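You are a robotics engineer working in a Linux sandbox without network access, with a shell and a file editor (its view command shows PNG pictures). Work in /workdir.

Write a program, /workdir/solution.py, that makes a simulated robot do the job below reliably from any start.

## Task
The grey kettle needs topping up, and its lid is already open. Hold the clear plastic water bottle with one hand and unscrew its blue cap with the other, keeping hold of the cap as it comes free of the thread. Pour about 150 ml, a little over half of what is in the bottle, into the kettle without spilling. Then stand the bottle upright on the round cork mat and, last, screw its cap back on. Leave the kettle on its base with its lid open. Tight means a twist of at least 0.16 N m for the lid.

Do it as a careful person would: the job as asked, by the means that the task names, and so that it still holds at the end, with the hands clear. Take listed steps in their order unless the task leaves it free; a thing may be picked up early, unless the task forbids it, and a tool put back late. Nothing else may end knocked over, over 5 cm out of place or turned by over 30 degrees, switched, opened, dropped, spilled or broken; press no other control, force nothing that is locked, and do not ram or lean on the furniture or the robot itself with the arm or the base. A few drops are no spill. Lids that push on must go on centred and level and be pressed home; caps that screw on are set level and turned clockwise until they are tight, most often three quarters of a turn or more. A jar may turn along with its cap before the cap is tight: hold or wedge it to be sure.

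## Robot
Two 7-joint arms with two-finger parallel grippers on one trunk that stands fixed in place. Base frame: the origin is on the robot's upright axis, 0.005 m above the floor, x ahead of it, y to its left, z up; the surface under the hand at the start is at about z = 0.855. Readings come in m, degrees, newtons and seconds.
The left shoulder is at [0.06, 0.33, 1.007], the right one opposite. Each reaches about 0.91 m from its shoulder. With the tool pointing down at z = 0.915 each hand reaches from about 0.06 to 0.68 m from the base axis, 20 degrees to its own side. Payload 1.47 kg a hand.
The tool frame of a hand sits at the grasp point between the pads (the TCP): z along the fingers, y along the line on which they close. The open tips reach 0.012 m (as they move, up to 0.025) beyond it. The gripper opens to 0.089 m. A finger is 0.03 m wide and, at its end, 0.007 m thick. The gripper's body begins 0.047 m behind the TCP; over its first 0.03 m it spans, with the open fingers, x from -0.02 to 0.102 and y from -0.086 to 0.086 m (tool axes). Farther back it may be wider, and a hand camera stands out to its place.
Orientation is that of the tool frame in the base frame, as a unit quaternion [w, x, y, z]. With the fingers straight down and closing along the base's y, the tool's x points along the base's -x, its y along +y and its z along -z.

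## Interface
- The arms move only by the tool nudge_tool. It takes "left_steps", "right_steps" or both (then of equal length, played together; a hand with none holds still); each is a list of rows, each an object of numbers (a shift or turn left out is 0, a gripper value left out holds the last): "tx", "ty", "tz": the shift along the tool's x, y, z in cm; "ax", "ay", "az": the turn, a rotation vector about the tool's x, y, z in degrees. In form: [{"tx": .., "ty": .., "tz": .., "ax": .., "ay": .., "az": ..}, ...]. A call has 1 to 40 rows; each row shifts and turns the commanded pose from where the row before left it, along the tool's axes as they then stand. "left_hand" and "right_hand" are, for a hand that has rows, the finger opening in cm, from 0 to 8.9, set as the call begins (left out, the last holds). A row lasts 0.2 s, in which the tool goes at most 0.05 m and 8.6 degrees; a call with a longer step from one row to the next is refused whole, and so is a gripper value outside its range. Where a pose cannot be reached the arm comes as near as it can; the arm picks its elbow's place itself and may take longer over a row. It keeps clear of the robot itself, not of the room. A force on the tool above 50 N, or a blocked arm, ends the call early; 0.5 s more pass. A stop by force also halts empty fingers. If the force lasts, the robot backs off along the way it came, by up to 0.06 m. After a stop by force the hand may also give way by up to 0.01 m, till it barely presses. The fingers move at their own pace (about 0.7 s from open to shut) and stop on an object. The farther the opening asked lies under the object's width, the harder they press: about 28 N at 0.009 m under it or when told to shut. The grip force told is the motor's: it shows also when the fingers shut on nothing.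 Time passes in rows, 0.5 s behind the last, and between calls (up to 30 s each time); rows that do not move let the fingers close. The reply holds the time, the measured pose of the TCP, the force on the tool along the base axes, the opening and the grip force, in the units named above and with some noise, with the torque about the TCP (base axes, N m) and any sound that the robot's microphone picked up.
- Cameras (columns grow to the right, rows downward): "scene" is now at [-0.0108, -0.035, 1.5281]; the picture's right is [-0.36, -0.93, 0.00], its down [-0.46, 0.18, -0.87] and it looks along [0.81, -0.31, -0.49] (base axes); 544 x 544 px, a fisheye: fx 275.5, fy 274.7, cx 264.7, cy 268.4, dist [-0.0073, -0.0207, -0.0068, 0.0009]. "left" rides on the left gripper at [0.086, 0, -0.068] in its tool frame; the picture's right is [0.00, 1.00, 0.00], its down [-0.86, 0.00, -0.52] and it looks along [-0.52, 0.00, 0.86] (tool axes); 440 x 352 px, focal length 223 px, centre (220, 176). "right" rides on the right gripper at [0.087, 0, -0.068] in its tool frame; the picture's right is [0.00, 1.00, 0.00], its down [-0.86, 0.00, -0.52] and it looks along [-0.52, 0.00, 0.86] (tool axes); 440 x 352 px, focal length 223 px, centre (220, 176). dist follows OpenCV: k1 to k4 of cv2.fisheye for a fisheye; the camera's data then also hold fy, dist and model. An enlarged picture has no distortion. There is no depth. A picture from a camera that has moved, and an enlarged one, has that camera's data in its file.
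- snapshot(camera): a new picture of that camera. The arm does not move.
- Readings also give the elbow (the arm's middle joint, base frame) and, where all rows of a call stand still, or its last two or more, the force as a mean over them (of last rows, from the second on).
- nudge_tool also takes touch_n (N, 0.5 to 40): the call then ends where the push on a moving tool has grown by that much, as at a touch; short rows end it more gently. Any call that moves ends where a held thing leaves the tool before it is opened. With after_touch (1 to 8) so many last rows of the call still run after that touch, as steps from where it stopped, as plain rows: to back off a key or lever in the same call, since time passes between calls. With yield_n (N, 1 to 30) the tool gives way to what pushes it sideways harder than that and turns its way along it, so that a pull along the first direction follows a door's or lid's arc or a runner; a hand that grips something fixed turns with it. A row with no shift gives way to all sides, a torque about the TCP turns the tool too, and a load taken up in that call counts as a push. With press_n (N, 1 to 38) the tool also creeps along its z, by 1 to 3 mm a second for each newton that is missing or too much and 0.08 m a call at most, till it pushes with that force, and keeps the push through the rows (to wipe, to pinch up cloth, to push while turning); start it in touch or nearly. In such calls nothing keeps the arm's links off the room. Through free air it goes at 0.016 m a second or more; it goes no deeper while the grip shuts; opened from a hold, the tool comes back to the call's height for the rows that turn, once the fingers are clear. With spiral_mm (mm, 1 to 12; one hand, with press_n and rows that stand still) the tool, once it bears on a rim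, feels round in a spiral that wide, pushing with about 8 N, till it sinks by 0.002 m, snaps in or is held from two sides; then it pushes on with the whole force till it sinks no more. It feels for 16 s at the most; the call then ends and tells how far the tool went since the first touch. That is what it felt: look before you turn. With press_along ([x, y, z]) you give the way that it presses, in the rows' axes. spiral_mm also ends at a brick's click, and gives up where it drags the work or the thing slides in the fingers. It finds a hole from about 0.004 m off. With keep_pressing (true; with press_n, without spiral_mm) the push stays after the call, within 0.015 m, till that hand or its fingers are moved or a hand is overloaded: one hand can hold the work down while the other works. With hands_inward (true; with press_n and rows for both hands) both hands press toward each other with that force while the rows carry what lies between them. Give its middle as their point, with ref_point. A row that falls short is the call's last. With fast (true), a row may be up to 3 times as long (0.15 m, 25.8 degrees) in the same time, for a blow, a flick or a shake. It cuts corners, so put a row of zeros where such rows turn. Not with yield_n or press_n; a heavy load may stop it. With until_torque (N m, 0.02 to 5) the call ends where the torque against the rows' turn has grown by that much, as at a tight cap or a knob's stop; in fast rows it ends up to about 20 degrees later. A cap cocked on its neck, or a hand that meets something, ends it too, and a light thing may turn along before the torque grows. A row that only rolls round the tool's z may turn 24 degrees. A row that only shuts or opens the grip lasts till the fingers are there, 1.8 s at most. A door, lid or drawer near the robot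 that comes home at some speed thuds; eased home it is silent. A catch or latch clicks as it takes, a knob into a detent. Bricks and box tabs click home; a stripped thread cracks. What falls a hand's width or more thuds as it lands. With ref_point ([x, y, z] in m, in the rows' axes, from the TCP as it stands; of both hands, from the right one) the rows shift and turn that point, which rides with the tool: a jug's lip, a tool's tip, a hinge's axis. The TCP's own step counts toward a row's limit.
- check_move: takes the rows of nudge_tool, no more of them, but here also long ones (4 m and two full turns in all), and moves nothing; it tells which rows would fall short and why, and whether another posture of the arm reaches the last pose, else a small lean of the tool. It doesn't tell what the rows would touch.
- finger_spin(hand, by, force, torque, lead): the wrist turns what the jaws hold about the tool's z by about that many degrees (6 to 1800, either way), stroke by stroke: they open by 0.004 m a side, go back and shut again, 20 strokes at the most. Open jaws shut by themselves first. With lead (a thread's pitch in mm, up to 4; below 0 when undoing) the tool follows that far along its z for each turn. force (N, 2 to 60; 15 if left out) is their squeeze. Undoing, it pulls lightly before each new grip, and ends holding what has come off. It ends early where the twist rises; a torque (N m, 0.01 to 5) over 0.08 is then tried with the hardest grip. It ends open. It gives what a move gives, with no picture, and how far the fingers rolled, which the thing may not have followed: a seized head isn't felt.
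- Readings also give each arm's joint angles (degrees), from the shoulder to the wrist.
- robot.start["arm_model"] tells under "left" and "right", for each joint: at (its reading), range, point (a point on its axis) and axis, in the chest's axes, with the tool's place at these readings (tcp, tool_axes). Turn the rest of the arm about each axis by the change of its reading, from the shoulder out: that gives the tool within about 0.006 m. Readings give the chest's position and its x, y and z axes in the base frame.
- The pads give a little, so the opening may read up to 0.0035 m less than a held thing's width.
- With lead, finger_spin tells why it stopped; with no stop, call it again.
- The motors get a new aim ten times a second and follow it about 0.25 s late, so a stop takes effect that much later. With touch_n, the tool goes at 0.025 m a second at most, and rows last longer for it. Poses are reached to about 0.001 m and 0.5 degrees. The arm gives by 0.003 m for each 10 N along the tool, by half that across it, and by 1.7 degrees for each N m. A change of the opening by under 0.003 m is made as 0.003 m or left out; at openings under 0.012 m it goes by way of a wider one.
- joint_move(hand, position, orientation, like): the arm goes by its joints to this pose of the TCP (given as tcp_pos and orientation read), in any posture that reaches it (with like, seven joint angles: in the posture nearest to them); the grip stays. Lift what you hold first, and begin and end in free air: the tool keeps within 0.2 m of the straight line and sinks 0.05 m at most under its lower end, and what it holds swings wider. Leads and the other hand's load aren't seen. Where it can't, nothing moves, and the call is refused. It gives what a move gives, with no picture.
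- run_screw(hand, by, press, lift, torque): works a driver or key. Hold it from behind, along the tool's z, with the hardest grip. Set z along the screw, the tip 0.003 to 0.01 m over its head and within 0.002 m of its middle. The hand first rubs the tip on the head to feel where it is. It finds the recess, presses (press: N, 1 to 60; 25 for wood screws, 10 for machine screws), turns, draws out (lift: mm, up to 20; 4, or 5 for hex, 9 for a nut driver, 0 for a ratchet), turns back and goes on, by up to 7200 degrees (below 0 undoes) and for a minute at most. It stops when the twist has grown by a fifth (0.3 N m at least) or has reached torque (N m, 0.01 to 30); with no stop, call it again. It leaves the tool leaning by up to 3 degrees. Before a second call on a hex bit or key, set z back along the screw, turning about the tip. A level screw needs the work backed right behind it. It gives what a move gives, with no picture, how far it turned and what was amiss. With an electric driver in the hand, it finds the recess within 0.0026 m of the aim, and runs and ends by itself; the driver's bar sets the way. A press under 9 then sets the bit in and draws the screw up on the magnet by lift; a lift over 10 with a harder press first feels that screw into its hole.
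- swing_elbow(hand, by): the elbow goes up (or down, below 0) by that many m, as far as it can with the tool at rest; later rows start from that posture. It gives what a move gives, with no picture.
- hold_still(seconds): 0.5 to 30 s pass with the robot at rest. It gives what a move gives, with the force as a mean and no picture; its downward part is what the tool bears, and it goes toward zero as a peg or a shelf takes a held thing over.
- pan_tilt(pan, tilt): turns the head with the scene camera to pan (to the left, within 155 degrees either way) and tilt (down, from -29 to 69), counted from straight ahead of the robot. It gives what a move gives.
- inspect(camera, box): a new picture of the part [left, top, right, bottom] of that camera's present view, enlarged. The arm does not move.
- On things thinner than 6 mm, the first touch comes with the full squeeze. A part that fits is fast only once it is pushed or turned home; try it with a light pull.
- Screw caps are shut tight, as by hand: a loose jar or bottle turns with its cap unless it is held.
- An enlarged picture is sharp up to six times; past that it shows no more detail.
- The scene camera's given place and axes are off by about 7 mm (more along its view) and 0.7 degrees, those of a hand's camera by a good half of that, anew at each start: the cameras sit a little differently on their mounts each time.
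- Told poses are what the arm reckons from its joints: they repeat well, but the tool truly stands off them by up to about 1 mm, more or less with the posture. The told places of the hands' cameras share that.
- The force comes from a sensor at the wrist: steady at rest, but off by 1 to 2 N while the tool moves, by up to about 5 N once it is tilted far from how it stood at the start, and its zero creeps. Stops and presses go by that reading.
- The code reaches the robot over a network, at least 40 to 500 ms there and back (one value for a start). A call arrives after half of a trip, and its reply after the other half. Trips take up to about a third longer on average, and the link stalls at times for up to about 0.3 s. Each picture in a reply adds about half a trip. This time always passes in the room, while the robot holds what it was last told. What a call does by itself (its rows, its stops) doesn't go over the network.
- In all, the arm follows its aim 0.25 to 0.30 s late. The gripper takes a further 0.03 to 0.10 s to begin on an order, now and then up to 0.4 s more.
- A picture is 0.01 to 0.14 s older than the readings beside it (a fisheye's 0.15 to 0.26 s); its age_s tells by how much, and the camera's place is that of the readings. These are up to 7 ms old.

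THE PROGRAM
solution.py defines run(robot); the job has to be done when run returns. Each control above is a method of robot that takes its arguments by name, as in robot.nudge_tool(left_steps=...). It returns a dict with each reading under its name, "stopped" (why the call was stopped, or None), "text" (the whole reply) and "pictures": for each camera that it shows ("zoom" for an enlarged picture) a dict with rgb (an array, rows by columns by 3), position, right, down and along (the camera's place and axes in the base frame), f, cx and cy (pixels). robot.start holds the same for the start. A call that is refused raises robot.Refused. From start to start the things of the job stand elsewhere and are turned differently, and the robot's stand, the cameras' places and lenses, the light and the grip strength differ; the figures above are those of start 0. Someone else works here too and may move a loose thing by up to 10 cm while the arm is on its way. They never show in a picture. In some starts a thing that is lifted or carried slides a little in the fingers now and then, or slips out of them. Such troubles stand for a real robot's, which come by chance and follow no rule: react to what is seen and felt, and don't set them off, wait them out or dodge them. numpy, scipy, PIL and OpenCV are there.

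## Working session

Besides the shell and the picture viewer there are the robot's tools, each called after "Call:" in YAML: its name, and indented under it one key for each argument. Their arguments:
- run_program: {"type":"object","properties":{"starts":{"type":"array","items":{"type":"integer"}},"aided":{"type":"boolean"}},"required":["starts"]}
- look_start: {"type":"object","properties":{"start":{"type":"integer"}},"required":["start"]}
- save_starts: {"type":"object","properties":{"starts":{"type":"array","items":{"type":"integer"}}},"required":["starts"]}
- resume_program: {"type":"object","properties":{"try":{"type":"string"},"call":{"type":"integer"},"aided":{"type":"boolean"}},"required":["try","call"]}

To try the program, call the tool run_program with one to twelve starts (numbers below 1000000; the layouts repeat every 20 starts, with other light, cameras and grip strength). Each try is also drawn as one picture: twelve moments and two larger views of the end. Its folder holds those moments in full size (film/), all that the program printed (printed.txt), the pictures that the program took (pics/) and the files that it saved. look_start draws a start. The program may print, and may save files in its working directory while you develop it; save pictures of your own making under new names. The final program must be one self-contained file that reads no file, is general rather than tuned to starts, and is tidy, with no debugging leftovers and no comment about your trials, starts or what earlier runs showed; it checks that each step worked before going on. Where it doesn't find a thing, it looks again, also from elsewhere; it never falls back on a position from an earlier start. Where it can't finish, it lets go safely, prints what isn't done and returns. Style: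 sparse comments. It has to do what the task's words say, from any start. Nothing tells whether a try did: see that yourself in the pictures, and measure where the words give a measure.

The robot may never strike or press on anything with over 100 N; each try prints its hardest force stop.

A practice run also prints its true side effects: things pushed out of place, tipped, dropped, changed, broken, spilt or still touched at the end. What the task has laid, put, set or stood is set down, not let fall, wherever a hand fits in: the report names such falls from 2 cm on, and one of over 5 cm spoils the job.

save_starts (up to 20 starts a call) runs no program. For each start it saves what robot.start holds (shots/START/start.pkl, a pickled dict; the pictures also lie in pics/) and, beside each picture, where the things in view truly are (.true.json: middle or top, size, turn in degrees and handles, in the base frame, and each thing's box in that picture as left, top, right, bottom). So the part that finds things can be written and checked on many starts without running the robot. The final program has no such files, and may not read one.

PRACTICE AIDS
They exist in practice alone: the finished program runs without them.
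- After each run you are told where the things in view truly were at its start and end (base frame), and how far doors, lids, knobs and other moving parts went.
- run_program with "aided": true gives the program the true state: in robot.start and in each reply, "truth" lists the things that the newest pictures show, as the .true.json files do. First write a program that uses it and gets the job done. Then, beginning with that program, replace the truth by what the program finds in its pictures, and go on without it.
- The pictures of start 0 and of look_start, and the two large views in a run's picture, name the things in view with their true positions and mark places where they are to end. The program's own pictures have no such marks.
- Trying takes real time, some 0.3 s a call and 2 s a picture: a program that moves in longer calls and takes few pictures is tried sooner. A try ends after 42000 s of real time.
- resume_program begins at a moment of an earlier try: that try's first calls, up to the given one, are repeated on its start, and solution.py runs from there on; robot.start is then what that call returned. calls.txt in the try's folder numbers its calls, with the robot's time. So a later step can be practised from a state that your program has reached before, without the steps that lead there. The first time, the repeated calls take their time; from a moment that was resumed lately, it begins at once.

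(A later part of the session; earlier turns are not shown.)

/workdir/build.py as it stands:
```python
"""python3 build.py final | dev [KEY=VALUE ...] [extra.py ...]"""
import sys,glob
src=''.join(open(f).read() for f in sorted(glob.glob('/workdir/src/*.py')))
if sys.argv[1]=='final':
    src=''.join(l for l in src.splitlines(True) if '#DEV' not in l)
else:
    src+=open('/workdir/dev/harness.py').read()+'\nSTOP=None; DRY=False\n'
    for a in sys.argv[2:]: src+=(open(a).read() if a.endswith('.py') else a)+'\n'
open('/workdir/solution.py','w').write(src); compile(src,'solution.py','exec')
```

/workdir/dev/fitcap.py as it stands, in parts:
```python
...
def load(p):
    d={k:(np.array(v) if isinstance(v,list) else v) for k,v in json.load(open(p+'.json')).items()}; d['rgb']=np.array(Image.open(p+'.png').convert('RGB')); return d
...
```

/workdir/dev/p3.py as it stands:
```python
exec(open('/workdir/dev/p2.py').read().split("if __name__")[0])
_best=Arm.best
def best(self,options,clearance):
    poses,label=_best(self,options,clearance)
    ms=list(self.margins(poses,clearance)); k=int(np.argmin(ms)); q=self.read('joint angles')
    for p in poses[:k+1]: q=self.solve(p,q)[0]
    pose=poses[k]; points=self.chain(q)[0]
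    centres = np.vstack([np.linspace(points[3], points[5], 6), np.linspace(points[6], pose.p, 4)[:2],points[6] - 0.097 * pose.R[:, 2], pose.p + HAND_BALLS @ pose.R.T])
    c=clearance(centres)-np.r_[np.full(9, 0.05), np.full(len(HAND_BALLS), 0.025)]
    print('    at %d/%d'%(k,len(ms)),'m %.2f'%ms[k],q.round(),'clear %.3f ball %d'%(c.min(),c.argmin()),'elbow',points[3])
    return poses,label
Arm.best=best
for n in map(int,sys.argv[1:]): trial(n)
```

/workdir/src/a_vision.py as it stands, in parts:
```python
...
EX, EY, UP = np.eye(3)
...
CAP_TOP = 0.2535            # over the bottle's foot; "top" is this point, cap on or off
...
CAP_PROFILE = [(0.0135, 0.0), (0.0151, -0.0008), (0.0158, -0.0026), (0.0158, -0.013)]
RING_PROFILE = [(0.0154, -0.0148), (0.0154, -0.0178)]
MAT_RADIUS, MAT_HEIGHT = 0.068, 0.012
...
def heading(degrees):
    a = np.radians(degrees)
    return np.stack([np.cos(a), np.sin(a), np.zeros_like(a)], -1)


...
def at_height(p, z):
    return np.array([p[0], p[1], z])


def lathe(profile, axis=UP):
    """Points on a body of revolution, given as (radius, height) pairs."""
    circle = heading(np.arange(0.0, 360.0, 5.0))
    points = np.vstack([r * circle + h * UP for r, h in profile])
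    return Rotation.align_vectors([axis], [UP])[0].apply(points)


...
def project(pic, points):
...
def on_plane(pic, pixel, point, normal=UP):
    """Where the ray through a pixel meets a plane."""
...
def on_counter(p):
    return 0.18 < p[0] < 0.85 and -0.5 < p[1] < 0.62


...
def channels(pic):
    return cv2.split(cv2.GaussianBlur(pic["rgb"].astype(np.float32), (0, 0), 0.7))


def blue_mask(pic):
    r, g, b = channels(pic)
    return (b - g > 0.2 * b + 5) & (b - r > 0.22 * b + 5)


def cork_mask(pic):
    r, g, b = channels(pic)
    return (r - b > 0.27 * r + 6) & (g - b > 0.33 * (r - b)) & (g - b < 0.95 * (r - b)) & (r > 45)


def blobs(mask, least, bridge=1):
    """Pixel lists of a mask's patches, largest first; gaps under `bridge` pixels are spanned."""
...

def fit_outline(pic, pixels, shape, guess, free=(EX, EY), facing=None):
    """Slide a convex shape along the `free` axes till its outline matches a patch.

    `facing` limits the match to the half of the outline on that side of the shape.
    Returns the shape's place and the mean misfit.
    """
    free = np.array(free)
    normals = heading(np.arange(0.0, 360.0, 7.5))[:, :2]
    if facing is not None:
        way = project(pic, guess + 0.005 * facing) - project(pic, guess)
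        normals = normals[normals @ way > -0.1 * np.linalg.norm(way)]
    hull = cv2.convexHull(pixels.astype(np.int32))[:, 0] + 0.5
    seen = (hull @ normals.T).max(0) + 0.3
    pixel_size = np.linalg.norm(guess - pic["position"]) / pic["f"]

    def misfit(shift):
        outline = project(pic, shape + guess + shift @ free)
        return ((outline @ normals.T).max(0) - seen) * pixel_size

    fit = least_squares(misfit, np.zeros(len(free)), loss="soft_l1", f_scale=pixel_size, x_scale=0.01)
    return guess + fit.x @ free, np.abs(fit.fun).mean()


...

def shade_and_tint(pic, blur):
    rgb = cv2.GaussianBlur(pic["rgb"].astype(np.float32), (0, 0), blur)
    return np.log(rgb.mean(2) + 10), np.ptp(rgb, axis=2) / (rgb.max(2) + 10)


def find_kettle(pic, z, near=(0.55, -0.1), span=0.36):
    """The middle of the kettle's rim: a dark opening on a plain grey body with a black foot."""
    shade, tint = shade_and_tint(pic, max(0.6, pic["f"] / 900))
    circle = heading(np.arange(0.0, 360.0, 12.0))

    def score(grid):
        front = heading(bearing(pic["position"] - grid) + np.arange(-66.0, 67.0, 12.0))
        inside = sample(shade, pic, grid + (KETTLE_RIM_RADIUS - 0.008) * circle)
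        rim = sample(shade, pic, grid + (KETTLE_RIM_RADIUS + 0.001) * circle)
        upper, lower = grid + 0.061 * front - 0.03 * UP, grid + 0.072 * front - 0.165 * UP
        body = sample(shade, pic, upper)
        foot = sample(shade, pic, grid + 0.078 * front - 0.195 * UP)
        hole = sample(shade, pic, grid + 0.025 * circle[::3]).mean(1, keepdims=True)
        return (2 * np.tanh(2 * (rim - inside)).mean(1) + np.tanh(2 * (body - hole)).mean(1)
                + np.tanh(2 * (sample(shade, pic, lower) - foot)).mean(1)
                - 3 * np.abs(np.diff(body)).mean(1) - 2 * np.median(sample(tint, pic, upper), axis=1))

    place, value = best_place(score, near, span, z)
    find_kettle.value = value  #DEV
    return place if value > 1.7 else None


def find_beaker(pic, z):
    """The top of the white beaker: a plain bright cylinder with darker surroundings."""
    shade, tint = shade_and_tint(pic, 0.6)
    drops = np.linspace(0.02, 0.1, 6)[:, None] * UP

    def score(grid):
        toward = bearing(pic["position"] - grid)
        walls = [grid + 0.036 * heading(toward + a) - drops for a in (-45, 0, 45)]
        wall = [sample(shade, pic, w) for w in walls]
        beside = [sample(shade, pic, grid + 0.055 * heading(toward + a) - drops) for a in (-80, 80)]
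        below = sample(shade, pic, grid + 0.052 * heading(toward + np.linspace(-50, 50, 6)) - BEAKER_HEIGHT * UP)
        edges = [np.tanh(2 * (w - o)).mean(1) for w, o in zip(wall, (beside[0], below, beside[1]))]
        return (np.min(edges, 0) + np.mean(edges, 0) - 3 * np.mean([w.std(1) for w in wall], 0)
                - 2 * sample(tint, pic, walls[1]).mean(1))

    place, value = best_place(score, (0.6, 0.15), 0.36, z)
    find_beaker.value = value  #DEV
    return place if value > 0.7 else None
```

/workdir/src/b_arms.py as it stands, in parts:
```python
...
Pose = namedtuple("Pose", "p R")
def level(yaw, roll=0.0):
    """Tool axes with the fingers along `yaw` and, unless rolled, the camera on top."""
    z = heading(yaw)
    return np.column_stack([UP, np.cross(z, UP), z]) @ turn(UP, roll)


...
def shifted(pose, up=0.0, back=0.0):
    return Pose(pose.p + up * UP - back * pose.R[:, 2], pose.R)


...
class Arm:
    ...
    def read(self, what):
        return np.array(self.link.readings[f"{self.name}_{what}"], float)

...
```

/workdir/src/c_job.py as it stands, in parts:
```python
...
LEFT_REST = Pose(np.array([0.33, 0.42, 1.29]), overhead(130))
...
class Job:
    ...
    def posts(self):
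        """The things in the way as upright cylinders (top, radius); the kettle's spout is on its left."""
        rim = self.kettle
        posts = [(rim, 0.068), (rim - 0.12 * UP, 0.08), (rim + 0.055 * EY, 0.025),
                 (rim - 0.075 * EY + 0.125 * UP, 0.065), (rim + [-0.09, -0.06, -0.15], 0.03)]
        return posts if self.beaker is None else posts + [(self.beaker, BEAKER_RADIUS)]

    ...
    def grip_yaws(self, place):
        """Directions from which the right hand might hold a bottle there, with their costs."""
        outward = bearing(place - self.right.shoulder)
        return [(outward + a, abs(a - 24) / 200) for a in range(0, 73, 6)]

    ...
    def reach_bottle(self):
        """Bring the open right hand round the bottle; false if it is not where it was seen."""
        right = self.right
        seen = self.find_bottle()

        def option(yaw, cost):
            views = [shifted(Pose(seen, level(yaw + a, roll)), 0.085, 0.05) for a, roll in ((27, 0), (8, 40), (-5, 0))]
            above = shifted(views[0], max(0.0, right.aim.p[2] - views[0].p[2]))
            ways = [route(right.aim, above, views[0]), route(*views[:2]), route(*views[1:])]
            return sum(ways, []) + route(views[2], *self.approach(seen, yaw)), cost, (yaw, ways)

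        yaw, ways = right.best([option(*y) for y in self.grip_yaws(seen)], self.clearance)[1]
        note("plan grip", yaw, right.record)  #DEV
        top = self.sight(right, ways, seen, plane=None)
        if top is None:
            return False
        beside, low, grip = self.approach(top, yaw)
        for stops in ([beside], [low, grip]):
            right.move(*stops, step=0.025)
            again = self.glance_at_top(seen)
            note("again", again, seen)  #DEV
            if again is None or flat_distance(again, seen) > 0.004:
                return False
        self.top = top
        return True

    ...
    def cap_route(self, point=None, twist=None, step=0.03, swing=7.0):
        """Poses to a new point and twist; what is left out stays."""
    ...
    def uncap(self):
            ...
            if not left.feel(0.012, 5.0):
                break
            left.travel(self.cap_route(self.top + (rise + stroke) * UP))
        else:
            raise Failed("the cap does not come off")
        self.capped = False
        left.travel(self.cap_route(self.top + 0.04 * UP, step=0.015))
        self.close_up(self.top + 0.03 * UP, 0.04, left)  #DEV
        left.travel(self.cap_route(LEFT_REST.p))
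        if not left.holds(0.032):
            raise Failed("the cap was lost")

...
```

```bash
cd /workdir && grep -h '\*' runs/014_start4/log.txt | cut -c1-200;  grep -h '\*' runs/014_start1/log.txt | cut -c1-200 | head -12; cat > dev/maskview.py <<'EOF'
import sys,json
exec(open('/workdir/src/a_vision.py').read())
from PIL import Image,ImageDraw
ims=[]
for p in sys.argv[1:]:
    im=np.array(Image.open(p).convert('RGB')); mk=blue_mask({'rgb':im}).astype(np.uint8); im[(mk-cv2.erode(mk,np.ones((3,3))))>0]=(0,255,0)
    I=Image.fromarray(im); I=I.resize((int(I.width*352/I.height),352)); ImageDraw.Draw(I).text((2,2),p.replace('runs/','').replace('/pics',''),fill=(255,255,0)); ims.append(I)
W=Image.new('RGB',(440*min(3,len(ims)),352*((len(ims)+2)//3)))
for i,I in enumerate(ims): W.paste(I,(440*(i%3),352*(i//3)))
W.save('/workdir/pics/a.png')
EOF
python3 dev/maskview.py $(ls runs/014_start4/pics/*zoom.png | tail -1) $(ls runs/014_start1/pics/*zoom.png | sed -n '3p') runs/013_start4/pics/018_zoom.png; python3 dev/p3.py 5 11 6 18 1
```

```text
  * ===== find the things
  * ===== take hold of the bottle
  * fit_top 6978 [ 0.4073 -0.032   1.1328] misfit 0.27/0.89 range 0.05
  * plan grip 80.794 0.91
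  * fit_top 22136 [ 0.4264 -0.0426  1.1311] misfit 0.13/0.51 range 0.09
  * fit_top 23134 [ 0.4285 -0.044   1.1291] misfit 0.15/0.50 range 0.09
  * fit_top 23448 [ 0.4197 -0.0432  1.1322] misfit 0.22/0.51 range 0.11
  * sight right top [ 0.4222 -0.0316  1.1222] bias [ 0.0095  0.0005 -0.012 ] res 0.0006
  * fit_top 6987 [ 0.4073 -0.0319  1.1328] misfit 0.26/0.89 range 0.05
  * again [ 0.4289 -0.0336  1.1135] [ 0.4288 -0.0336  1.1135]
  * fit_top 6971 [ 0.4076 -0.0319  1.1325] misfit 0.27/0.89 range 0.05
  * again [ 0.4288 -0.0336  1.1135] [ 0.4288 -0.0336  1.1135]
  * ===== unscrew the cap
  * span 155.0 0.0
  * fit_top 12920 [ 0.4185 -0.038   1.1186] misfit 1.42/0.45 range 0.04
  * ===== find the things
  * ===== take hold of the bottle
  * fit_top 6776 [ 0.3911 -0.0321  1.1087] misfit 0.19/0.80 range 0.14
  * plan grip 78.4297 0.9073
  * fit_top 17811 [ 0.399  -0.0254  1.1096] misfit 0.16/0.51 range 0.02
  * fit_top 10817 [ 0.3942 -0.0155  1.0983] misfit 2.02/0.50 range 0.11
  * fit_top 6774 [ 0.3913 -0.0321  1.1085] misfit 0.19/0.80 range 0.14
  * plan grip 78.4326 0.9029
  * fit_top 18128 [ 0.3992 -0.0255  1.1096] misfit 0.18/0.51 range 0.02
  * fit_top 10448 [ 0.394  -0.0144  1.097 ] misfit 2.09/0.50 range 0.12
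  * fit_top 6773 [ 0.3916 -0.0322  1.1082] misfit 0.20/0.80 range 0.14
  * plan grip 78.4343 0.9007
    at 16/38 m 0.03 [  -6.   -2.   16.  117.   95.   81. -115.] clear 0.001 ball 8 elbow [ 0.1  -0.32  1.3 ]
    at 0/21 m 0.60 [  -6.    6.   33.  142.  140.   61. -161.] clear 0.027 ball 11 elbow [ 0.14 -0.31  1.29]
    at 4/14 m 0.52 [  -5.   12.   36.  135.  138.   58. -163.] clear 0.052 ball 11 elbow [ 0.16 -0.31  1.29]
5 [0.5  0.04] [0.55 0.23] grip 64/0.03 span 155 L0 pour 54/0.57 mat 85,0.00/0.46 span 155 L0 Lmargin 6 ok 0.6s
    at 16/38 m -0.21 [  -5.    0.   17.  113.   99.   71. -115.] clear -0.008 ball 8 elbow [ 0.11 -0.32  1.3 ]
    at 0/26 m 0.37 [  -6.   12.   33.  133.  145.   55. -165.] clear 0.042 ball 11 elbow [ 0.17 -0.31  1.28]
    at 0/20 m 0.85 [ -17.   -7.   26.  154.  124.   74. -152.] clear 0.034 ball 11 elbow [ 0.08 -0.31  1.3 ]
11 [0.57 0.03] [0.43 0.28] grip 54/-0.24 span 75 L14 pour 60/0.37 mat 95,0.00/0.79 span 75 L14 Lmargin 48 ok 0.6s
    at 43/45 m 0.26 [  26.   47.   26.   84.  140.   37. -167.] clear 0.050 ball 6 elbow [ 0.27 -0.2   1.17]
    at 2/37 m 0.37 [  21.   39.   27.   94.  140.   39. -165.] clear 0.076 ball 6 elbow [ 0.26 -0.23  1.21]
    at 9/10 m 0.95 [   4.    4.   30.  144.  127.   67. -156.] clear 0.076 ball 6 elbow [ 0.12 -0.3   1.3 ]
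6 [0.58 0.3 ] [0.4  0.09] grip 69/0.23 span 155 L0 pour 66/0.34 mat 81,0.00/0.92 span 155 L0 Lmargin 11 ok 0.6s
    at 14/36 m 0.26 [ -18.  -16.    1.  129.   76.  120. -117.] clear 0.011 ball 8 elbow [ 0.03 -0.32  1.3 ]
    at 15/23 m 0.46 [-29. -29.   5. 159.  91.  92. -71.] clear 0.019 ball 13 elbow [-0.02 -0.28  1.29]
    at 2/20 m 0.48 [ -22.  -18.   14.  165.  104.   86. -147.] clear 0.019 ball 11 elbow [ 0.02 -0.3   1.3 ]
18 [ 0.34 -0.11] [0.55 0.14] grip 80/0.17 span 155 L0 pour 66/0.43 mat 68,0.00/0.48 span 155 L0 Lmargin 2 ok 0.6s
    at 35/36 m 0.91 [ -11.   -1.   27.  155.  115.   79. -156.] clear 0.050 ball 7 elbow [ 0.11 -0.32  1.3 ]
    at 10/25 m 0.67 [ -17.   -7.   20.  153.  125.   71. -134.] clear 0.027 ball 11 elbow [ 0.08 -0.32  1.3 ]
    at 0/22 m 0.70 [ -16.   -3.   23.  151.  127.   70. -155.] clear 0.028 ball 11 elbow [ 0.1  -0.32  1.3 ]
1 [ 0.4  -0.02] [0.67 0.27] grip 78/0.85 span 75 L14 pour 54/0.64 mat 75,0.00/0.67 span 65 L14 Lmargin -36 ok 0.7s
```

View /workdir/pics/a.png

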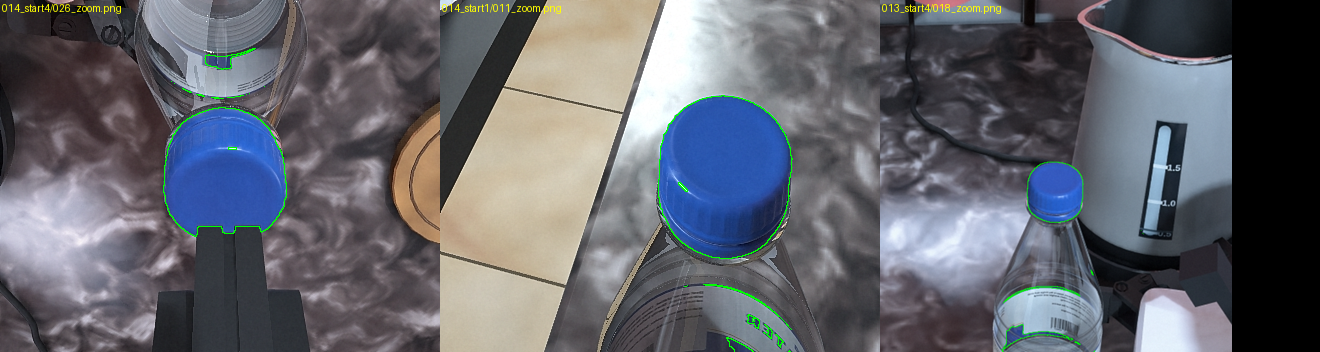

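```bash
cd /workdir && python3 - <<'EOF'
s=open('/workdir/src/a_vision.py').read()
a=s.index('def fit_outline'); b=s.index('def shade_and_tint')
s=s[:a]+'''def softened(image, blur):
    return cv2.GaussianBlur(image.astype(np.float32), (0, 0), blur)


def pick(image, pixels):
    u, v = np.moveaxis(pixels - 0.5, -1, 0).astype(np.float32)
    return cv2.remap(image, u, v, cv2.INTER_LINEAR, borderMode=cv2.BORDER_REPLICATE)


def sample(image, pic, points):
    return pick(image, project(pic, points))


def best_place(score, near, span, z):
    """Coarse-to-fine search of a level plane; returns the best place and its score."""
    for step in (span / 55, span / 400):
        ticks = np.arange(-span, span, step)
        grid = np.stack(np.meshgrid(near[0] + ticks, near[1] + ticks, [z]), -1).reshape(-1, 1, 3)
        scores = np.where(grid[:, 0, 0] > 0.22, score(grid), -9.0)
        near, span = grid[scores.argmax(), 0], 1.5 * step
    return near, scores.max()


def match_outline(pic, mask, shape, centre, normals):
    """Shift and scale a convex shape's outline onto the mask's edge; returns its place and score."""
    for span, growth, blur in ((0.012, 0.16, 0.0008), (0.0016, 0.06, 0.0004), (0.0004, 0.015, 0.0003)):
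        scale = pic["f"] / ((centre - pic["position"]) @ pic["along"])
        middle, pixels = project(pic, centre), project(pic, centre + shape)
        outline = pixels[(pixels @ normals.T).argmax(0)] - middle
        ticks = np.linspace(-span, span, 25) * scale
        grid = np.stack(np.meshgrid(ticks, ticks, 1 + np.linspace(-growth, growth, 9)), -1).reshape(-1, 1, 3)
        edge = middle + grid[..., :2] + grid[..., 2:] * outline
        image, across = softened(mask, blur * scale), 1.5 * blur * scale * normals
        scores = (pick(image, edge - across) - pick(image, edge + across)).mean(1)
        *shift, size = grid[scores.argmax(), 0]
        centre = pic["position"] + (on_plane(pic, middle + shift, centre, pic["along"]) - pic["position"]) / size
    return centre, scores.max()


def fit_top(pic, guess, capped, plane=UP, axis=UP, hidden=None):
    """The bottle's top in a close view, by its cap or by the blue ring that stays on its neck.

    It is taken to lie on the plane through the guess with the normal `plane`; without
    one, its size tells the range. `hidden` is a convex shape in front of it.
    """
    shape = lathe(CAP_PROFILE + RING_PROFILE if capped else RING_PROFILE, axis)
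    middle = shape.mean(0)
    mask = blue_mask(pic).astype(np.uint8)
    normals = heading(np.arange(0.0, 360.0, 7.5))[:, :2]
    if hidden is not None:
        cv2.fillConvexPoly(mask, cv2.convexHull(project(pic, hidden).astype(np.int32)), 0)
    if hidden is not None or not capped:
        downward = project(pic, guess - 0.005 * axis) - project(pic, guess)
        normals = normals[normals @ downward > -0.1 * np.linalg.norm(downward)]
    mm = 0.001 * pic["f"] / np.linalg.norm(guess - pic["position"])
    found = [match_outline(pic, mask, shape - middle, on_plane(pic, patch.mean(0), guess + middle, pic["along"]), normals)
             for patch in blobs(mask, (300 if capped else 25) * mm * mm, int(mm) + 1)[:8]]
    centre, score = max(found, key=lambda f: f[1], default=(None, 0.0))
    note('fit_top', None if centre is None else centre - middle, np.round(sorted(f[1] for f in found)[::-1], 2))  #DEV
    if score < 0.5:
        return None
    return (centre if plane is None else on_plane(pic, project(pic, centre), guess + middle, plane)) - middle


def find_tops(pic, z):
    """Places of blue patches that may be the bottle's top, the likeliest first."""
    patches = [p for p in blobs(blue_mask(pic), 4) if on_counter(on_plane(pic, p.mean(0), z * UP))]
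    blue = np.argwhere(blue_mask(pic))[:, ::-1]
    found = []
    for patch in patches:
        top = at_height(on_plane(pic, patch.mean(0), (z - 0.01) * UP), z)
        width = 0.032 * pic["f"] / np.linalg.norm(top - pic["position"])
        label = np.linalg.norm(blue - project(pic, top - 0.15 * UP), axis=1) < 1.5 * width
        wrong_width = abs(np.log((np.ptp(patch[:, 0]) + 1) / width))
        found.append((wrong_width + (label.sum() < 8), top))
    return [top for _, top in sorted(found, key=lambda f: f[0])]


def find_mat(pic, z):
    """The middle of the mat's upper face, which lies at height z."""
    cork = softened(cork_mask(pic), 1.5)
    circle = heading(np.arange(0.0, 360.0, 10.0))

    def score(grid):
        inner, edge, outer = (sample(cork, pic, grid + (MAT_RADIUS + d) * circle - 0.003 * UP).mean(1)
                              for d in (-0.025, -0.007, 0.007))
        return np.minimum(inner, edge) - outer

    place, value = best_place(score, (0.5, 0.15), 0.45, z)
    note("find_mat", place, value)  #DEV
    return place if value > 0.3 else None


'''+s[b:]
s=s.replace("    find_kettle.value = value  #DEV\n",'    note("find_kettle", place, value)  #DEV\n').replace("    find_beaker.value = value  #DEV\n",'    note("find_beaker", place, value)  #DEV\n')
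s=s.replace('rgb = cv2.GaussianBlur(pic["rgb"].astype(np.float32), (0, 0), blur)','rgb = softened(pic["rgb"], blur)').replace('cv2.GaussianBlur(pic["rgb"].astype(np.float32), (0, 0), 0.7)','softened(pic["rgb"], 0.7)')
open('/workdir/src/a_vision.py','w').write(s)
s=open('/workdir/src/c_job.py').read()
s=s.replace('''        def option(yaw, cost):
            views = [shifted(Pose(seen, level(yaw + a, roll)), 0.085, 0.05) for a, roll in ((27, 0), (8, 40), (-5, 0))]
''','''        def option(yaw, cost, swing):
            views = [Pose(seen + R @ [0.085, 0, -0.05], R)
                     for R in (level(yaw + swing), level(yaw + swing - 15, 30), level(yaw + swing - 28))]
''').replace("[option(*y) for y in self.grip_yaws(seen)]","[option(*y, swing) for y in self.grip_yaws(seen) for swing in (24, 12, 0)]")
s=s.replace('''rim + 0.055 * EY, 0.025),
                 (rim - 0.075 * EY + 0.125 * UP, 0.065), ''','''rim + 0.055 * EY, 0.025), (rim - 0.1 * EY, 0.04),
                 (rim - 0.053 * EY + 0.115 * UP, 0.05), ''')
s=s.replace("self.cap_route(LEFT_REST.p)","self.cap_route(LEFT_REST.p, 0.0)")
open('/workdir/src/c_job.py','w').write(s)
EOF
cat > dev/tv.py <<'EOF'
import pickle,glob,time,json
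exec(open('src/a_vision.py').read())
V=[]
def note(*a): V.append(np.round(a[-1],2))
np.set_printoptions(precision=2,suppress=True,linewidth=170)
for f in sorted(glob.glob('runs/010*/data.pkl')):
    D,th,K=pickle.load(open(f,'rb')); z0=th['large water bottle']['foot_top_z'][0]; V.clear()
    T=at_height(th['large water bottle']['centre'],z0+CAP_TOP); M=at_height(th['cork trivet']['centre'],z0+.012)
    e=lambda a,b: None if a is None else ((a-b)[:2]*1000).round()
    t=time.time()
    c=fit_top(D['zcap'],T,True)
    m=find_mat(D['scene'],M[2]); ml=find_mat(D['left'],M[2])
    print(f[14:16],'top',e(c,T),'mat',e(m,M),e(ml,M),*V,'%.1fs'%(time.time()-t))
EOF
python3 dev/tv.py; python3 dev/p2.py; python3 build.py dev DRY=True
```

```text
20 top [ 9. -9.] mat [ 8. -4.] [-10.   6.] [0.7] 0.8 0.82 0.2s
21 top [11. -6.] mat [16. -8.] [-8.  8.] [0.66 0.23] 0.6 0.77 0.2s
23 top [10.  2.] mat [7. 5.] [-3. -5.] [0.71 0.19] 0.65 0.85 0.2s
25 top [ 3. -9.] mat [ 5. -7.] [-12.  -0.] [0.62] 0.69 0.83 0.2s
26 top [-16.  -7.] mat [-2.  0.] [4. 1.] [0.66] 0.85 0.73 0.2s
28 top [10. -9.] mat [19. -9.] [2. 2.] [0.67] 0.6 0.92 0.2s
32 top [11. -8.] mat [12. -7.] [3. 3.] [0.72 0.18] 0.78 0.83 0.2s
33 top [ 1. -9.] mat [11. -4.] [-5.  4.] [0.7] 0.36 0.84 0.2s
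34 top [-10.   3.] mat [-13.   7.] [0. 4.] [0.66 0.18] 0.68 0.79 0.2s
36 top [8. 3.] mat [11.  9.] [-6. -2.] [0.74 0.21] 0.72 0.74 0.2s
38 top [11.  1.] mat [15.  6.] [-11.   2.] [0.67] 0.68 0.78 0.2s
39 top [-2. 12.] mat [-0.  8.] [ 3. -3.] [0.76] 0.76 0.75 0.2s
0 [ 0.55 -0.03] [0.41 0.2 ] grip 56/0.35 span 75 L14 pour 36/0.46 mat 93,0.00/0.61 span 75 L14 Lmargin 37 ok 0.9s
1 [ 0.4  -0.02] [0.67 0.27] grip 84/0.91 span 75 L14 pour 60/0.67 mat 69,0.00/0.63 span 65 L14 Lmargin -43 ok 0.8s
2 [0.54 0.06] [0.33 0.11] grip 63/0.33 span 155 L0 pour 54/0.53 mat 82,0.00/0.59 span 155 L0 Lmargin 19 ok 0.8s
3 [0.6  0.12] [0.54 0.34] grip 64/0.35 span 75 L14 pour 48/0.40 mat 90,0.00/0.55 span 75 L14 Lmargin 51 ok 1.0s
4 [ 0.42 -0.03] [0.42 0.21] grip 69/0.96 span 155 L0 pour 60/0.67 mat 93,0.00/0.84 span 155 L0 Lmargin 17 ok 0.6s
5 [0.5  0.04] [0.55 0.23] grip 64/0.37 span 155 L0 pour 54/0.58 mat 85,0.00/0.48 span 155 L0 Lmargin 18 ok 0.8s
6 [0.58 0.3 ] [0.4  0.09] grip 81/0.97 span 155 L0 pour 66/0.64 mat 87,0.00/0.90 span 155 L0 Lmargin 20 ok 0.6s
7 [0.34 0.01] [0.42 0.29] grip 87/0.92 span 155 L0 pour 60/0.67 mat 96,0.00/0.70 span 155 L0 Lmargin 18 ok 0.7s
8 [0.41 0.04] [0.53 0.44] grip 71/1.00 span 155 L0 pour 60/0.67 mat 95,0.02/-0.05 span 155 L0 Lmargin 19 ok 0.9s
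10 [ 0.41 -0.04] [0.42 0.19] grip 87/0.88 span 155 L0 pour 60/0.67 mat 92,0.00/0.82 span 155 L0 Lmargin 17 ok 0.8s
11 [0.57 0.03] [0.43 0.28] grip 66/0.40 span 75 L14 pour 48/0.48 mat 107,0.00/0.65 span 75 L14 Lmargin 48 ok 0.9s
12 [0.56 0.09] [0.41 0.35] grip 64/0.33 span 75 L14 pour 54/0.49 mat 117,0.00/0.68 span 75 L14 Lmargin 55 ok 0.9s
13 [0.32 0.14] [0.47 0.18] grip 85/1.00 span 155 L0 pour 66/0.62 mat 76,0.00/0.72 span 155 L0 Lmargin 20 ok 0.6s
14 [ 0.44 -0.11] [0.6 0.2] grip 60/0.54 span 75 L14 pour 60/0.67 mat 68,0.00/0.54 span 75 L14 Lmargin 50 ok 0.9s
15 [ 0.34 -0.04] [0.57 0.23] grip 95/0.88 span 155 L0 pour 60/0.67 mat 78,0.00/0.63 span 155 L0 Lmargin 18 ok 0.8s
16 [0.29 0.07] [0.47 0.24] grip 102/0.91 span 155 L0 pour 60/0.67 mat 90,0.00/0.71 span 155 L0 Lmargin 19 ok 0.8s
17 [ 0.38 -0.06] [0.43 0.42] grip 88/0.88 span 155 L0 pour 60/0.67 mat 112,0.00/0.69 span 155 L0 Lmargin 16 ok 0.8s
18 [ 0.34 -0.11] [0.55 0.14] grip 86/0.80 span 155 L0 pour 66/0.62 mat 68,0.00/0.48 span 155 L0 Lmargin 16 ok 0.8s
19 [ 0.34 -0.1 ] [0.49 0.17] grip 99/0.82 span 155 L0 pour 60/0.67 mat 80,0.00/0.74 span 155 L0 Lmargin 17 ok 0.8s
```

Call:
run_program:
  starts: [4,1]
  aided: true

```text
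start 4: the program ran to its end; ended at 101 s after 59 calls; force stops 0; side effects: none; picture: runs/015_start4/film.png
truly, at the start (base frame, m): large water bottle middle [0.422, -0.032, 0.994], turned -53.0 degrees; kettle middle [0.658, -0.17, 0.983], turned -87.0 degrees; cork trivet middle [0.416, 0.214, 0.875], turned 126.0 degrees; lid middle [0.422, -0.032, 1.116], turned -53.0 degrees; kettle lid middle [0.66, -0.192, 1.141], turned to 82.0 degrees (shut 0.0, open 82.0)
truly, at the end (base frame, m): large water bottle middle [0.419, 0.211, 1.006], turned -49.0 degrees; kettle middle [0.658, -0.17, 0.983], turned -87.0 degrees; cork trivet middle [0.416, 0.214, 0.875], turned 126.0 degrees; lid middle [0.419, 0.211, 1.128], turned 17.0 degrees; kettle lid middle [0.66, -0.192, 1.141], turned to 82.0 degrees (shut 0.0, open 82.0)
truly, parts that move: kettle lid turns from 0 (shut) to 82 (open) degrees: 82 at the start, 82 to 82 on the way, 82 at the end; kettle switch turns from 0 (shut) to 14 (open) degrees: 0 at the start, 0 to 0 on the way, 0 at the end; kitchen top drawer slides from 0 (shut) to 384 (open) mm: 0 at the start, 0 to 0 on the way, 0 at the end; kitchen third drawer slides from 0 (shut) to 384 (open) mm: 0 at the start, 0 to 0 on the way, 0 at the end; cooker gas cock turns from 0 (shut) to 90 (open) degrees: 90 at the start, 90 to 90 on the way, 90 at the end

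start 1: the program ran to its end; ended at 159 s after 74 calls; force stops 0; side effects: none; picture: runs/015_start1/film.png
truly, at the start (base frame, m): large water bottle middle [0.399, -0.023, 0.982], turned 122.0 degrees; kettle middle [0.647, -0.266, 0.971], turned -89.0 degrees; cork trivet middle [0.666, 0.273, 0.863], turned 9.0 degrees; lid middle [0.399, -0.023, 1.104], turned 122.0 degrees; kettle lid middle [0.648, -0.288, 1.129], turned to 82.0 degrees (shut 0.0, open 82.0)
truly, at the end (base frame, m): large water bottle middle [0.664, 0.267, 0.994], turned 106.0 degrees; kettle middle [0.647, -0.266, 0.971], turned -89.0 degrees; cork trivet middle [0.666, 0.273, 0.863], turned 9.0 degrees; lid middle [0.664, 0.267, 1.116], turned 176.0 degrees; seedling crate middle [0.848, 0.39, 1.032], turned -89.0 degrees; water heater gas cock middle [0.831, 0.519, 1.202], turned to -0.0 degrees (shut 0.0, open 90.0); plastic beaker middle [0.862, 0.071, 0.917], turned -89.0 degrees; seedling crate middle [0.848, 0.39, 0.915], turned -89.0 degrees; water heater igniter button middle [0.708, 0.581, 1.377], slid to -0.0 (shut 0.0, open 0.002)
truly, parts that move: kettle lid turns from 0 (shut) to 82 (open) degrees: 82 at the start, 82 to 82 on the way, 82 at the end; water heater igniter button slides from 0 (shut) to 2 (open) mm: -0 at the start, -0 to -0 on the way, -0 at the end; kettle switch turns from 0 (shut) to 14 (open) degrees: 0 at the start, 0 to 0 on the way, 0 at the end; kitchen top drawer slides from 0 (shut) to 384 (open) mm: 0 at the start, 0 to 0 on the way, 0 at the end; kitchen third drawer slides from 0 (shut) to 384 (open) mm: 0 at the start, 0 to 0 on the way, 0 at the end; water heater gas cock turns from 0 (shut) to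 90 (open) degrees: -0 at the start, -0 to -0 on the way, -0 at the end
```

```bash
cd /workdir && sed -n '/unscrew the cap/,$p' runs/015_start4/log.txt | grep -v -E 'inspec|snapsh' | cut -c1-210; sed -n '/screw the cap back/,$p' runs/015_start1/log.txt | grep -v -E 'inspec|snapsh' | cut -c1-190
```

```text
  * ===== unscrew the cap
20 nudge_ left_hand=0.0 left=29 t 29.9 w20 [0.4231, -0.0319, 1.1728] F [-0.1, 0.0, -0.1] M [0.0, -0.01, 0.0] o 0.0 q [24, 14, 26, 67, -6, 101, 4]
  * span 155.0 0.0
21 nudge_ left=5 t 31.7 w6 [0.4235, -0.0321, 1.1733] F [-0.1, 0.2, 0.2] M [-0.03, -0.01, 0.0] o 0.0 q [17, 15, 36, 66, -9, 101, -89]
  * fit_top [ 0.4241 -0.029   1.1155] [0.79]
23 nudge_ left=4 t 33.3 w4 [0.4233, -0.032, 1.1727] F [0.0, 0.0, 0.0] M [0.0, 0.0, 0.0] o 0.0 q [13, 16, 42, 67, -11, 101, -148]
  * fit_top [ 0.4252 -0.0308  1.1177] [0.81]
  * sight left top [ 0.4234 -0.0323  1.1217] bias [0.0015 0.002  0.    ] res 0.0
25 nudge_ left=1 t 34.4 w2 [0.4233, -0.0322, 1.1611] F [-0.2, 0.2, 0.1] M [-0.02, -0.02, 0.01] o 0.0 q [12, 14, 42, 70, -10, 99, -148]
26 nudge_ touch_n=3.0 left=19 t 37.5 w8 [0.4237, -0.032, 1.1469] F [0.0, 0.1, 0.6] M [-0.05, -0.01, 0.0] o 0.0 q [10, 13, 42, 74, -9, 96, -149] !! ["stopped in row 13 (left hand): the force on the tool changed 
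  * felt [ 0.4234 -0.0323  1.1219]
27 nudge_ left=1 t 38.3 w3 [0.4233, -0.0328, 1.1559] F [0.1, 0.0, -0.1] M [0.0, 0.01, 0.01] o 0.0 q [11, 14, 42, 72, -9, 97, -149]
28 nudge_ left_hand=5.0 left=1 t 39.8 w4 [0.4233, -0.0328, 1.1558] F [0.05, -0.1, -0.13] M [0.0, 0.03, 0.01] o 0.0504 q [11, 14, 42, 72, -9, 97, -149]
29 nudge_ left=3 t 41.1 w4 [0.4231, -0.0326, 1.1337] F [0.2, 0.0, 0.0] M [-0.01, 0.03, 0.01] o 0.0504 q [9, 12, 42, 78, -8, 93, -150]
30 nudge_ left_hand=2.0 left=1 t 42.1 w2 [0.4232, -0.0323, 1.1339] F [0.53, 0.76, 0.34] M [0.04, 0.02, 0.0] o 0.0311 q [9, 12, 42, 78, -8, 93, -150]
31 nudge_ left=3 t 43.4 w4 [0.423, -0.0322, 1.134] F [0.7, 1.2, 0.1] M [-0.01, 0.04, -0.27] o 0.0311 q [10, 12, 41, 78, -8, 93, -143]
      T large water bottle [0.422, -0.032, 0.994] -53.0 0
      T lid [0.422, -0.032, 1.116] -46.0 0
32 nudge_ left=26 t 49.2 w21 [0.4229, -0.0324, 1.1369] F [0.5, -0.1, 0.4] M [0.05, 0.0, 0.01] o 0.0315 q [31, 10, 17, 78, -3, 93, 157]
      T large water bottle [0.423, -0.032, 0.994] -54.0 0
      T lid [0.422, -0.032, 1.119] -103.0 1
33 nudge_ touch_n=5.0 left=7 t 51.3 w7 [0.4229, -0.0329, 1.1481] F [0.5, -0.1, -0.2] M [0.02, 0.07, 0.01] o 0.0315 q [31, 10, 17, 75, -3, 95, 157]
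      T lid [0.423, -0.032, 1.13] -103.0 1
34 nudge_ left=2 t 52.3 w4 [0.4228, -0.0326, 1.1733] F [0.4, -0.2, -0.3] M [0.03, 0.05, 0.01] o 0.0315 q [32, 13, 17, 67, -4, 100, 157]
      T lid [0.423, -0.032, 1.155] -103.0 1
36 nudge_ left=23 t 57.7 w19 [0.3303, 0.4203, 1.3002] F [0.6, 0.1, 0.1] M [0.02, 0.08, -0.01] o 0.0315 q [19, -21, -23, 76, -9, 123, 11]
      T lid [0.331, 0.42, 1.282] 165.0 1
  * ===== pour the water
  * fit_top [ 0.4135 -0.0322  1.1274] [0.8  0.13 0.12]
  * ring from head [ 0.4195 -0.0327  1.1219] [ 0.4234 -0.0323  1.1219]
  * find_kettle [ 0.6566 -0.1428  1.0794] 2.5512
  * find_kettle [ 0.6564 -0.1403  1.0794] 2.8726
  * kettle [ 0.6564 -0.1403  1.0794] in hand [ 0.1545  0.0007 -0.0006]
40 nudge_ right=3 t 59.7 w4 [0.4224, -0.0319, 0.9937] F [0.1, -0.2, -3.6] M [-0.04, -0.01, 0.0] o 0.0651 q [-4, -3, 16, 150, 108, 80, -148]
      T large water bottle [0.422, -0.032, 1.02] -54.0 0
  * plan pour 60 0.6746
41 nudge_ right=5 t 61.4 w6 [0.5041, -0.052, 0.9921] F [0.2, 0.6, -3.7] M [-0.04, 0.0, -0.02] o 0.0651 q [-2, -1, 18, 147, 130, 67, -155]
      T large water bottle [0.504, -0.052, 1.018] -74.0 0
  * ===== stand the bottle on the mat
  * find_mat [0.4205 0.2107 0.8804] 0.8131
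  * mat [0.4205 0.2107 0.8804] plan (np.float64(86.31476745771116), 0.0) 0.8818
43 nudge_ right=14 t 65.3 w12 [0.4201, 0.2112, 0.9932] F [0.2, -0.3, -4.1] M [0.02, -0.02, 0.0] o 0.0651 q [17, 22, 30, 119, 126, 54, -155]
      T large water bottle [0.42, 0.211, 1.02] -48.0 0
44 nudge_ touch_n=2.5 right=13 t 68.0 w8 [0.4194, 0.2108, 0.9796] F [0.1, 0.2, -3.1] M [0.01, -0.02, -0.01] o 0.0651 q [17, 23, 29, 119, 127, 55, -157] !! ["stopped in row 10 (right hand): the force on the tool
      T large water bottle [0.419, 0.211, 1.006] -48.0 0
45 nudge_ right_hand=8.9 right=1 t 69.7 w5 [0.4195, 0.2107, 0.9796] F [-0.08, 0.01, -0.81] M [-0.01, -0.03, -0.01] o 0.0889 q [17, 23, 29, 119, 127, 55, -157]
46 nudge_ right_hand=5.6 right=1 t 70.9 w3 [0.4195, 0.2105, 0.9795] F [-0.06, -0.13, 0.28] M [-0.03, -0.06, 0.0] o 0.0651 q [17, 23, 29, 120, 127, 55, -157]
      T large water bottle [0.42, 0.211, 1.006] -48.0 0
  * top on mat [0.42   0.2094 1.134 ] 1.1339
  * ===== screw the cap back on
47 nudge_ left=9 t 73.4 w8 [0.4196, 0.2084, 1.1848] F [0.0, 0.0, 0.0] M [-0.01, 0.0, 0.01] o 0.0315 q [31, -15, -9, 96, -2, 99, 2]
      T lid [0.42, 0.208, 1.167] 128.0 1
  * span 155.0 0.0
48 nudge_ left=5 t 75.0 w6 [0.4195, 0.2093, 1.1844] F [0.4, -0.1, 0.0] M [0.01, 0.05, 0.0] o 0.0315 q [18, -15, 1, 96, 0, 98, 94]
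      T lid [0.42, 0.21, 1.166] -137.0 1
  * fit_top [0.4206 0.2078 1.1276] [0.8]
50 nudge_ left=4 t 76.7 w6 [0.4194, 0.2098, 1.1842] F [0.4, -0.1, -0.2] M [0.03, 0.05, 0.0] o 0.0315 q [13, -15, 5, 96, 1, 98, 154]
      T lid [0.419, 0.21, 1.166] -77.0 1
  * fit_top [0.4228 0.2104 1.1291] [0.76]
  * sight left top [0.4203 0.2111 1.134 ] bias [ 0.0009  0.001  -0.    ] res 0.0
52 nudge_ left=2 t 77.8 w3 [0.4197, 0.2115, 1.1584] F [0.4, -0.2, 0.1] M [0.02, 0.06, 0.01] o 0.0315 q [12, -17, 5, 102, 1, 94, 154]
      T lid [0.419, 0.212, 1.14] -77.0 1
53 nudge_ touch_n=8.0 left=6 t 79.7 w7 [0.42, 0.2108, 1.1487] F [0.6, 0.1, 2.0] M [0.19, -0.04, 0.01] o 0.0315 q [12, -17, 5, 104, 1, 92, 154]
      T large water bottle [0.419, 0.211, 1.006] -48.0 0
      T lid [0.419, 0.211, 1.131] -77.0 0
  * seated [-0.0003 -0.0003  0.0027]
54 nudge_ press_n=6.0 until_torque=0.25 left=40 t 88.3 w34 [0.4197, 0.2111, 1.1457] F [0.2, 0.4, 1.1] M [0.1, 0.14, -0.27] o 0.0315 q [44, -18, -20, 104, -6, 93, -104] !! ['stopped in row 40 (left hand): the to
      T lid [0.419, 0.211, 1.128] 18.0 0
  * tight [-0.0008  0.0001 -0.0003]
55 nudge_ left_hand=5.0 left=1 t 89.4 w4 [0.4198, 0.2111, 1.1456] F [0.17, 0.07, 0.4] M [-0.01, 0.04, 0.0] o 0.0497 q [44, -18, -20, 104, -6, 94, -104]
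      T large water bottle [0.419, 0.211, 1.006] -49.0 0
      T lid [0.419, 0.211, 1.128] 17.0 0
56 nudge_ left=2 t 90.4 w3 [0.4194, 0.2114, 1.1853] F [0.3, 0.1, 0.1] M [-0.01, 0.03, 0.01] o 0.0497 q [44, -15, -20, 95, -6, 100, -105]
57 nudge_ left=32 t 97.5 w24 [0.3276, 0.4201, 1.3] F [0.3, -0.3, -0.1] M [0.04, 0.04, 0.01] o 0.0497 q [7, -20, -15, 77, -6, 122, 8]
58 nudge_ right_hand=8.9 right=1 t 98.8 w4 [0.4194, 0.2103, 0.9794] F [0.0, -0.09, 0.19] M [0.0, -0.02, -0.01] o 0.0889 q [17, 23, 29, 120, 128, 55, -158]
59 nudge_ right=10 t 101.4 w5 [0.4153, 0.1588, 1.2017] F [0.1, 0.3, -0.3] M [0.06, -0.03, -0.01] o 0.0889 q [13, -7, 28, 119, 114, 51, -121]
  * ===== screw the cap back on
54 nudge_ left=13 t 110.4 w16 [0.6593, 0.2629, 1.1762] F [0.0, 0.0, 0.1] M [-0.02, 0.0, 0.02] o 0.0314 q [17, 20, -16, 61, 5, 86, -3]
      T large water bottle [0.664, 0.267, 0.994] 106.0 0
      T lid [0.662, 0.264, 1.159] 27.0 1
  * span 65.0 14.0
55 nudge_ left=1 t 112.6 w8 [0.6596, 0.2634, 1.1754] F [0.1, -0.2, 0.1] M [-0.01, 0.01, 0.02] o 0.0314 q [18, 20, -16, 62, 4, 85, 2]
      T lid [0.663, 0.265, 1.158] 32.0 1
      T lid [0.663, 0.264, 1.158] 32.0 1
  * fit_top [0.6594 0.267  1.1286] [0.53]
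57 nudge_ left=8 t 115.9 w10 [0.6611, 0.2607, 1.1753] F [0.1, -0.3, 0.1] M [0.02, -0.02, 0.04] o 0.0314 q [21, 37, -24, 33, 2, 106, 61]
      T lid [0.663, 0.264, 1.158] 92.0 2
  * fit_top [0.6585 0.26   1.1202] [0.56]
  * sight left top [0.6634 0.2663 1.122 ] bias [-0.0069 -0.0009 -0.0017] res 0.0
59 nudge_ left=2 t 117.8 w5 [0.6608, 0.262, 1.1492] F [-0.1, 0.0, 0.4] M [-0.02, -0.04, 0.03] o 0.0314 q [26, 30, -25, 50, -1, 96, 63]
      T lid [0.662, 0.265, 1.132] 92.0 1
60 nudge_ touch_n=8.0 left=6 t 120.0 w7 [0.6614, 0.2617, 1.1424] F [0.0, -0.4, 5.1] M [0.04, -0.1, 0.03] o 0.0314 q [26, 28, -25, 54, -1, 93, 63]
      T lid [0.663, 0.265, 1.125] 92.0 1
  * seated [-0.0004 -0.002   0.0088]
61 nudge_ press_n=6.0 until_torque=0.25 left=19 t 124.8 w18 [0.6617, 0.267, 1.1348] F [1.4, 1.5, 4.8] M [0.01, 0.01, 0.02] o 0.0311 q [4, 27, -5, 56, 15, 93, -71]
      T large water bottle [0.664, 0.266, 0.994] 106.0 0
      T lid [0.663, 0.266, 1.118] -38.0 0
62 nudge_ left_hand=5.0 left=1 t 126.5 w5 [0.6616, 0.2671, 1.1349] F [0.12, 0.12, 0.17] M [-0.02, 0.04, -0.01] o 0.0496 q [4, 26, -5, 56, 15, 93, -71]
      T large water bottle [0.664, 0.267, 0.994] 106.0 0
      T lid [0.664, 0.267, 1.118] -38.0 0
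63 nudge_ left=17 t 130.9 w15 [0.6601, 0.2612, 1.1303] F [-0.2, 0.0, 0.0] M [-0.01, -0.06, 0.03] o 0.0496 q [25, 27, -21, 58, -4, 91, 65]
64 nudge_ left_hand=2.0 left=1 t 132.5 w5 [0.6602, 0.2612, 1.1306] F [0.32, -0.22, 0.32] M [-0.03, -0.07, 0.03] o 0.0311 q [25, 27, -21, 58, -4, 91, 65]
65 nudge_ press_n=6.0 until_torque=0.25 left=19 t 137.2 w18 [0.6611, 0.2684, 1.1295] F [1.8, 2.9, 5.2] M [0.05, -0.09, 0.12] o 0.0311 q [2, 25, -3, 59, 14, 91, -70]
      T large water bottle [0.664, 0.266, 0.994] 106.0 1
      T lid [0.663, 0.265, 1.116] -168.0 1
66 nudge_ left_hand=5.0 left=1 t 139.1 w6 [0.661, 0.268, 1.1296] F [0.19, 0.27, 0.27] M [-0.01, 0.0, 0.0] o 0.05 q [2, 25, -3, 59, 14, 90, -70]
      T large water bottle [0.664, 0.267, 0.994] 106.0 0
      T lid [0.664, 0.267, 1.116] -167.0 0
67 nudge_ left=17 t 143.4 w14 [0.66, 0.2594, 1.1253] F [-0.2, -0.2, -0.2] M [0.04, -0.06, 0.01] o 0.05 q [24, 26, -18, 59, -5, 90, 66]
68 nudge_ left_hand=2.0 left=1 t 145.2 w6 [0.6599, 0.2601, 1.1252] F [0.24, -0.06, 0.27] M [0.01, -0.06, 0.03] o 0.0311 q [24, 26, -18, 60, -5, 90, 66]
69 nudge_ press_n=6.0 until_torque=0.25 left=19 t 147.0 w7 [0.6589, 0.2612, 1.1249] F [-0.1, 0.8, 1.2] M [-0.08, 0.01, -0.21] o 0.0311 q [22, 21, -16, 67, -6, 84, 51] !! ['stopped in row 3 (
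      T lid [0.664, 0.267, 1.116] 177.0 0
  * tight [-0.0024 -0.003  -0.0087]
70 nudge_ left_hand=5.0 left=1 t 148.4 w4 [0.659, 0.2611, 1.1249] F [-0.05, -0.06, 0.33] M [0.01, -0.01, 0.03] o 0.05 q [22, 21, -16, 67, -6, 84, 52]
      T lid [0.664, 0.267, 1.116] 176.0 0
71 nudge_ left=2 t 149.9 w4 [0.6589, 0.2613, 1.1645] F [0.0, -0.2, 0.0] M [0.02, -0.03, 0.03] o 0.05 q [21, 25, -16, 54, -4, 93, 50]
72 nudge_ left=14 t 153.9 w12 [0.3254, 0.4156, 1.301] F [0.0, 0.0, 0.2] M [-0.03, -0.02, 0.03] o 0.05 q [20, -35, -16, 92, -16, 109, 18]
73 nudge_ right_hand=8.9 right=1 t 155.5 w5 [0.6637, 0.2656, 0.9673] F [-0.22, -0.44, -0.09] M [0.09, 0.08, 0.07] o 0.0888 q [28, 57, 21, 63, 124, 33, -148]
74 nudge_ right=10 t 158.4 w5 [0.646, 0.2207, 1.188] F [-0.2, -0.5, -0.3] M [0.11, 0.07, 0.08] o 0.0888 q [26, 34, 21, 70, 105, 25, -120]
```

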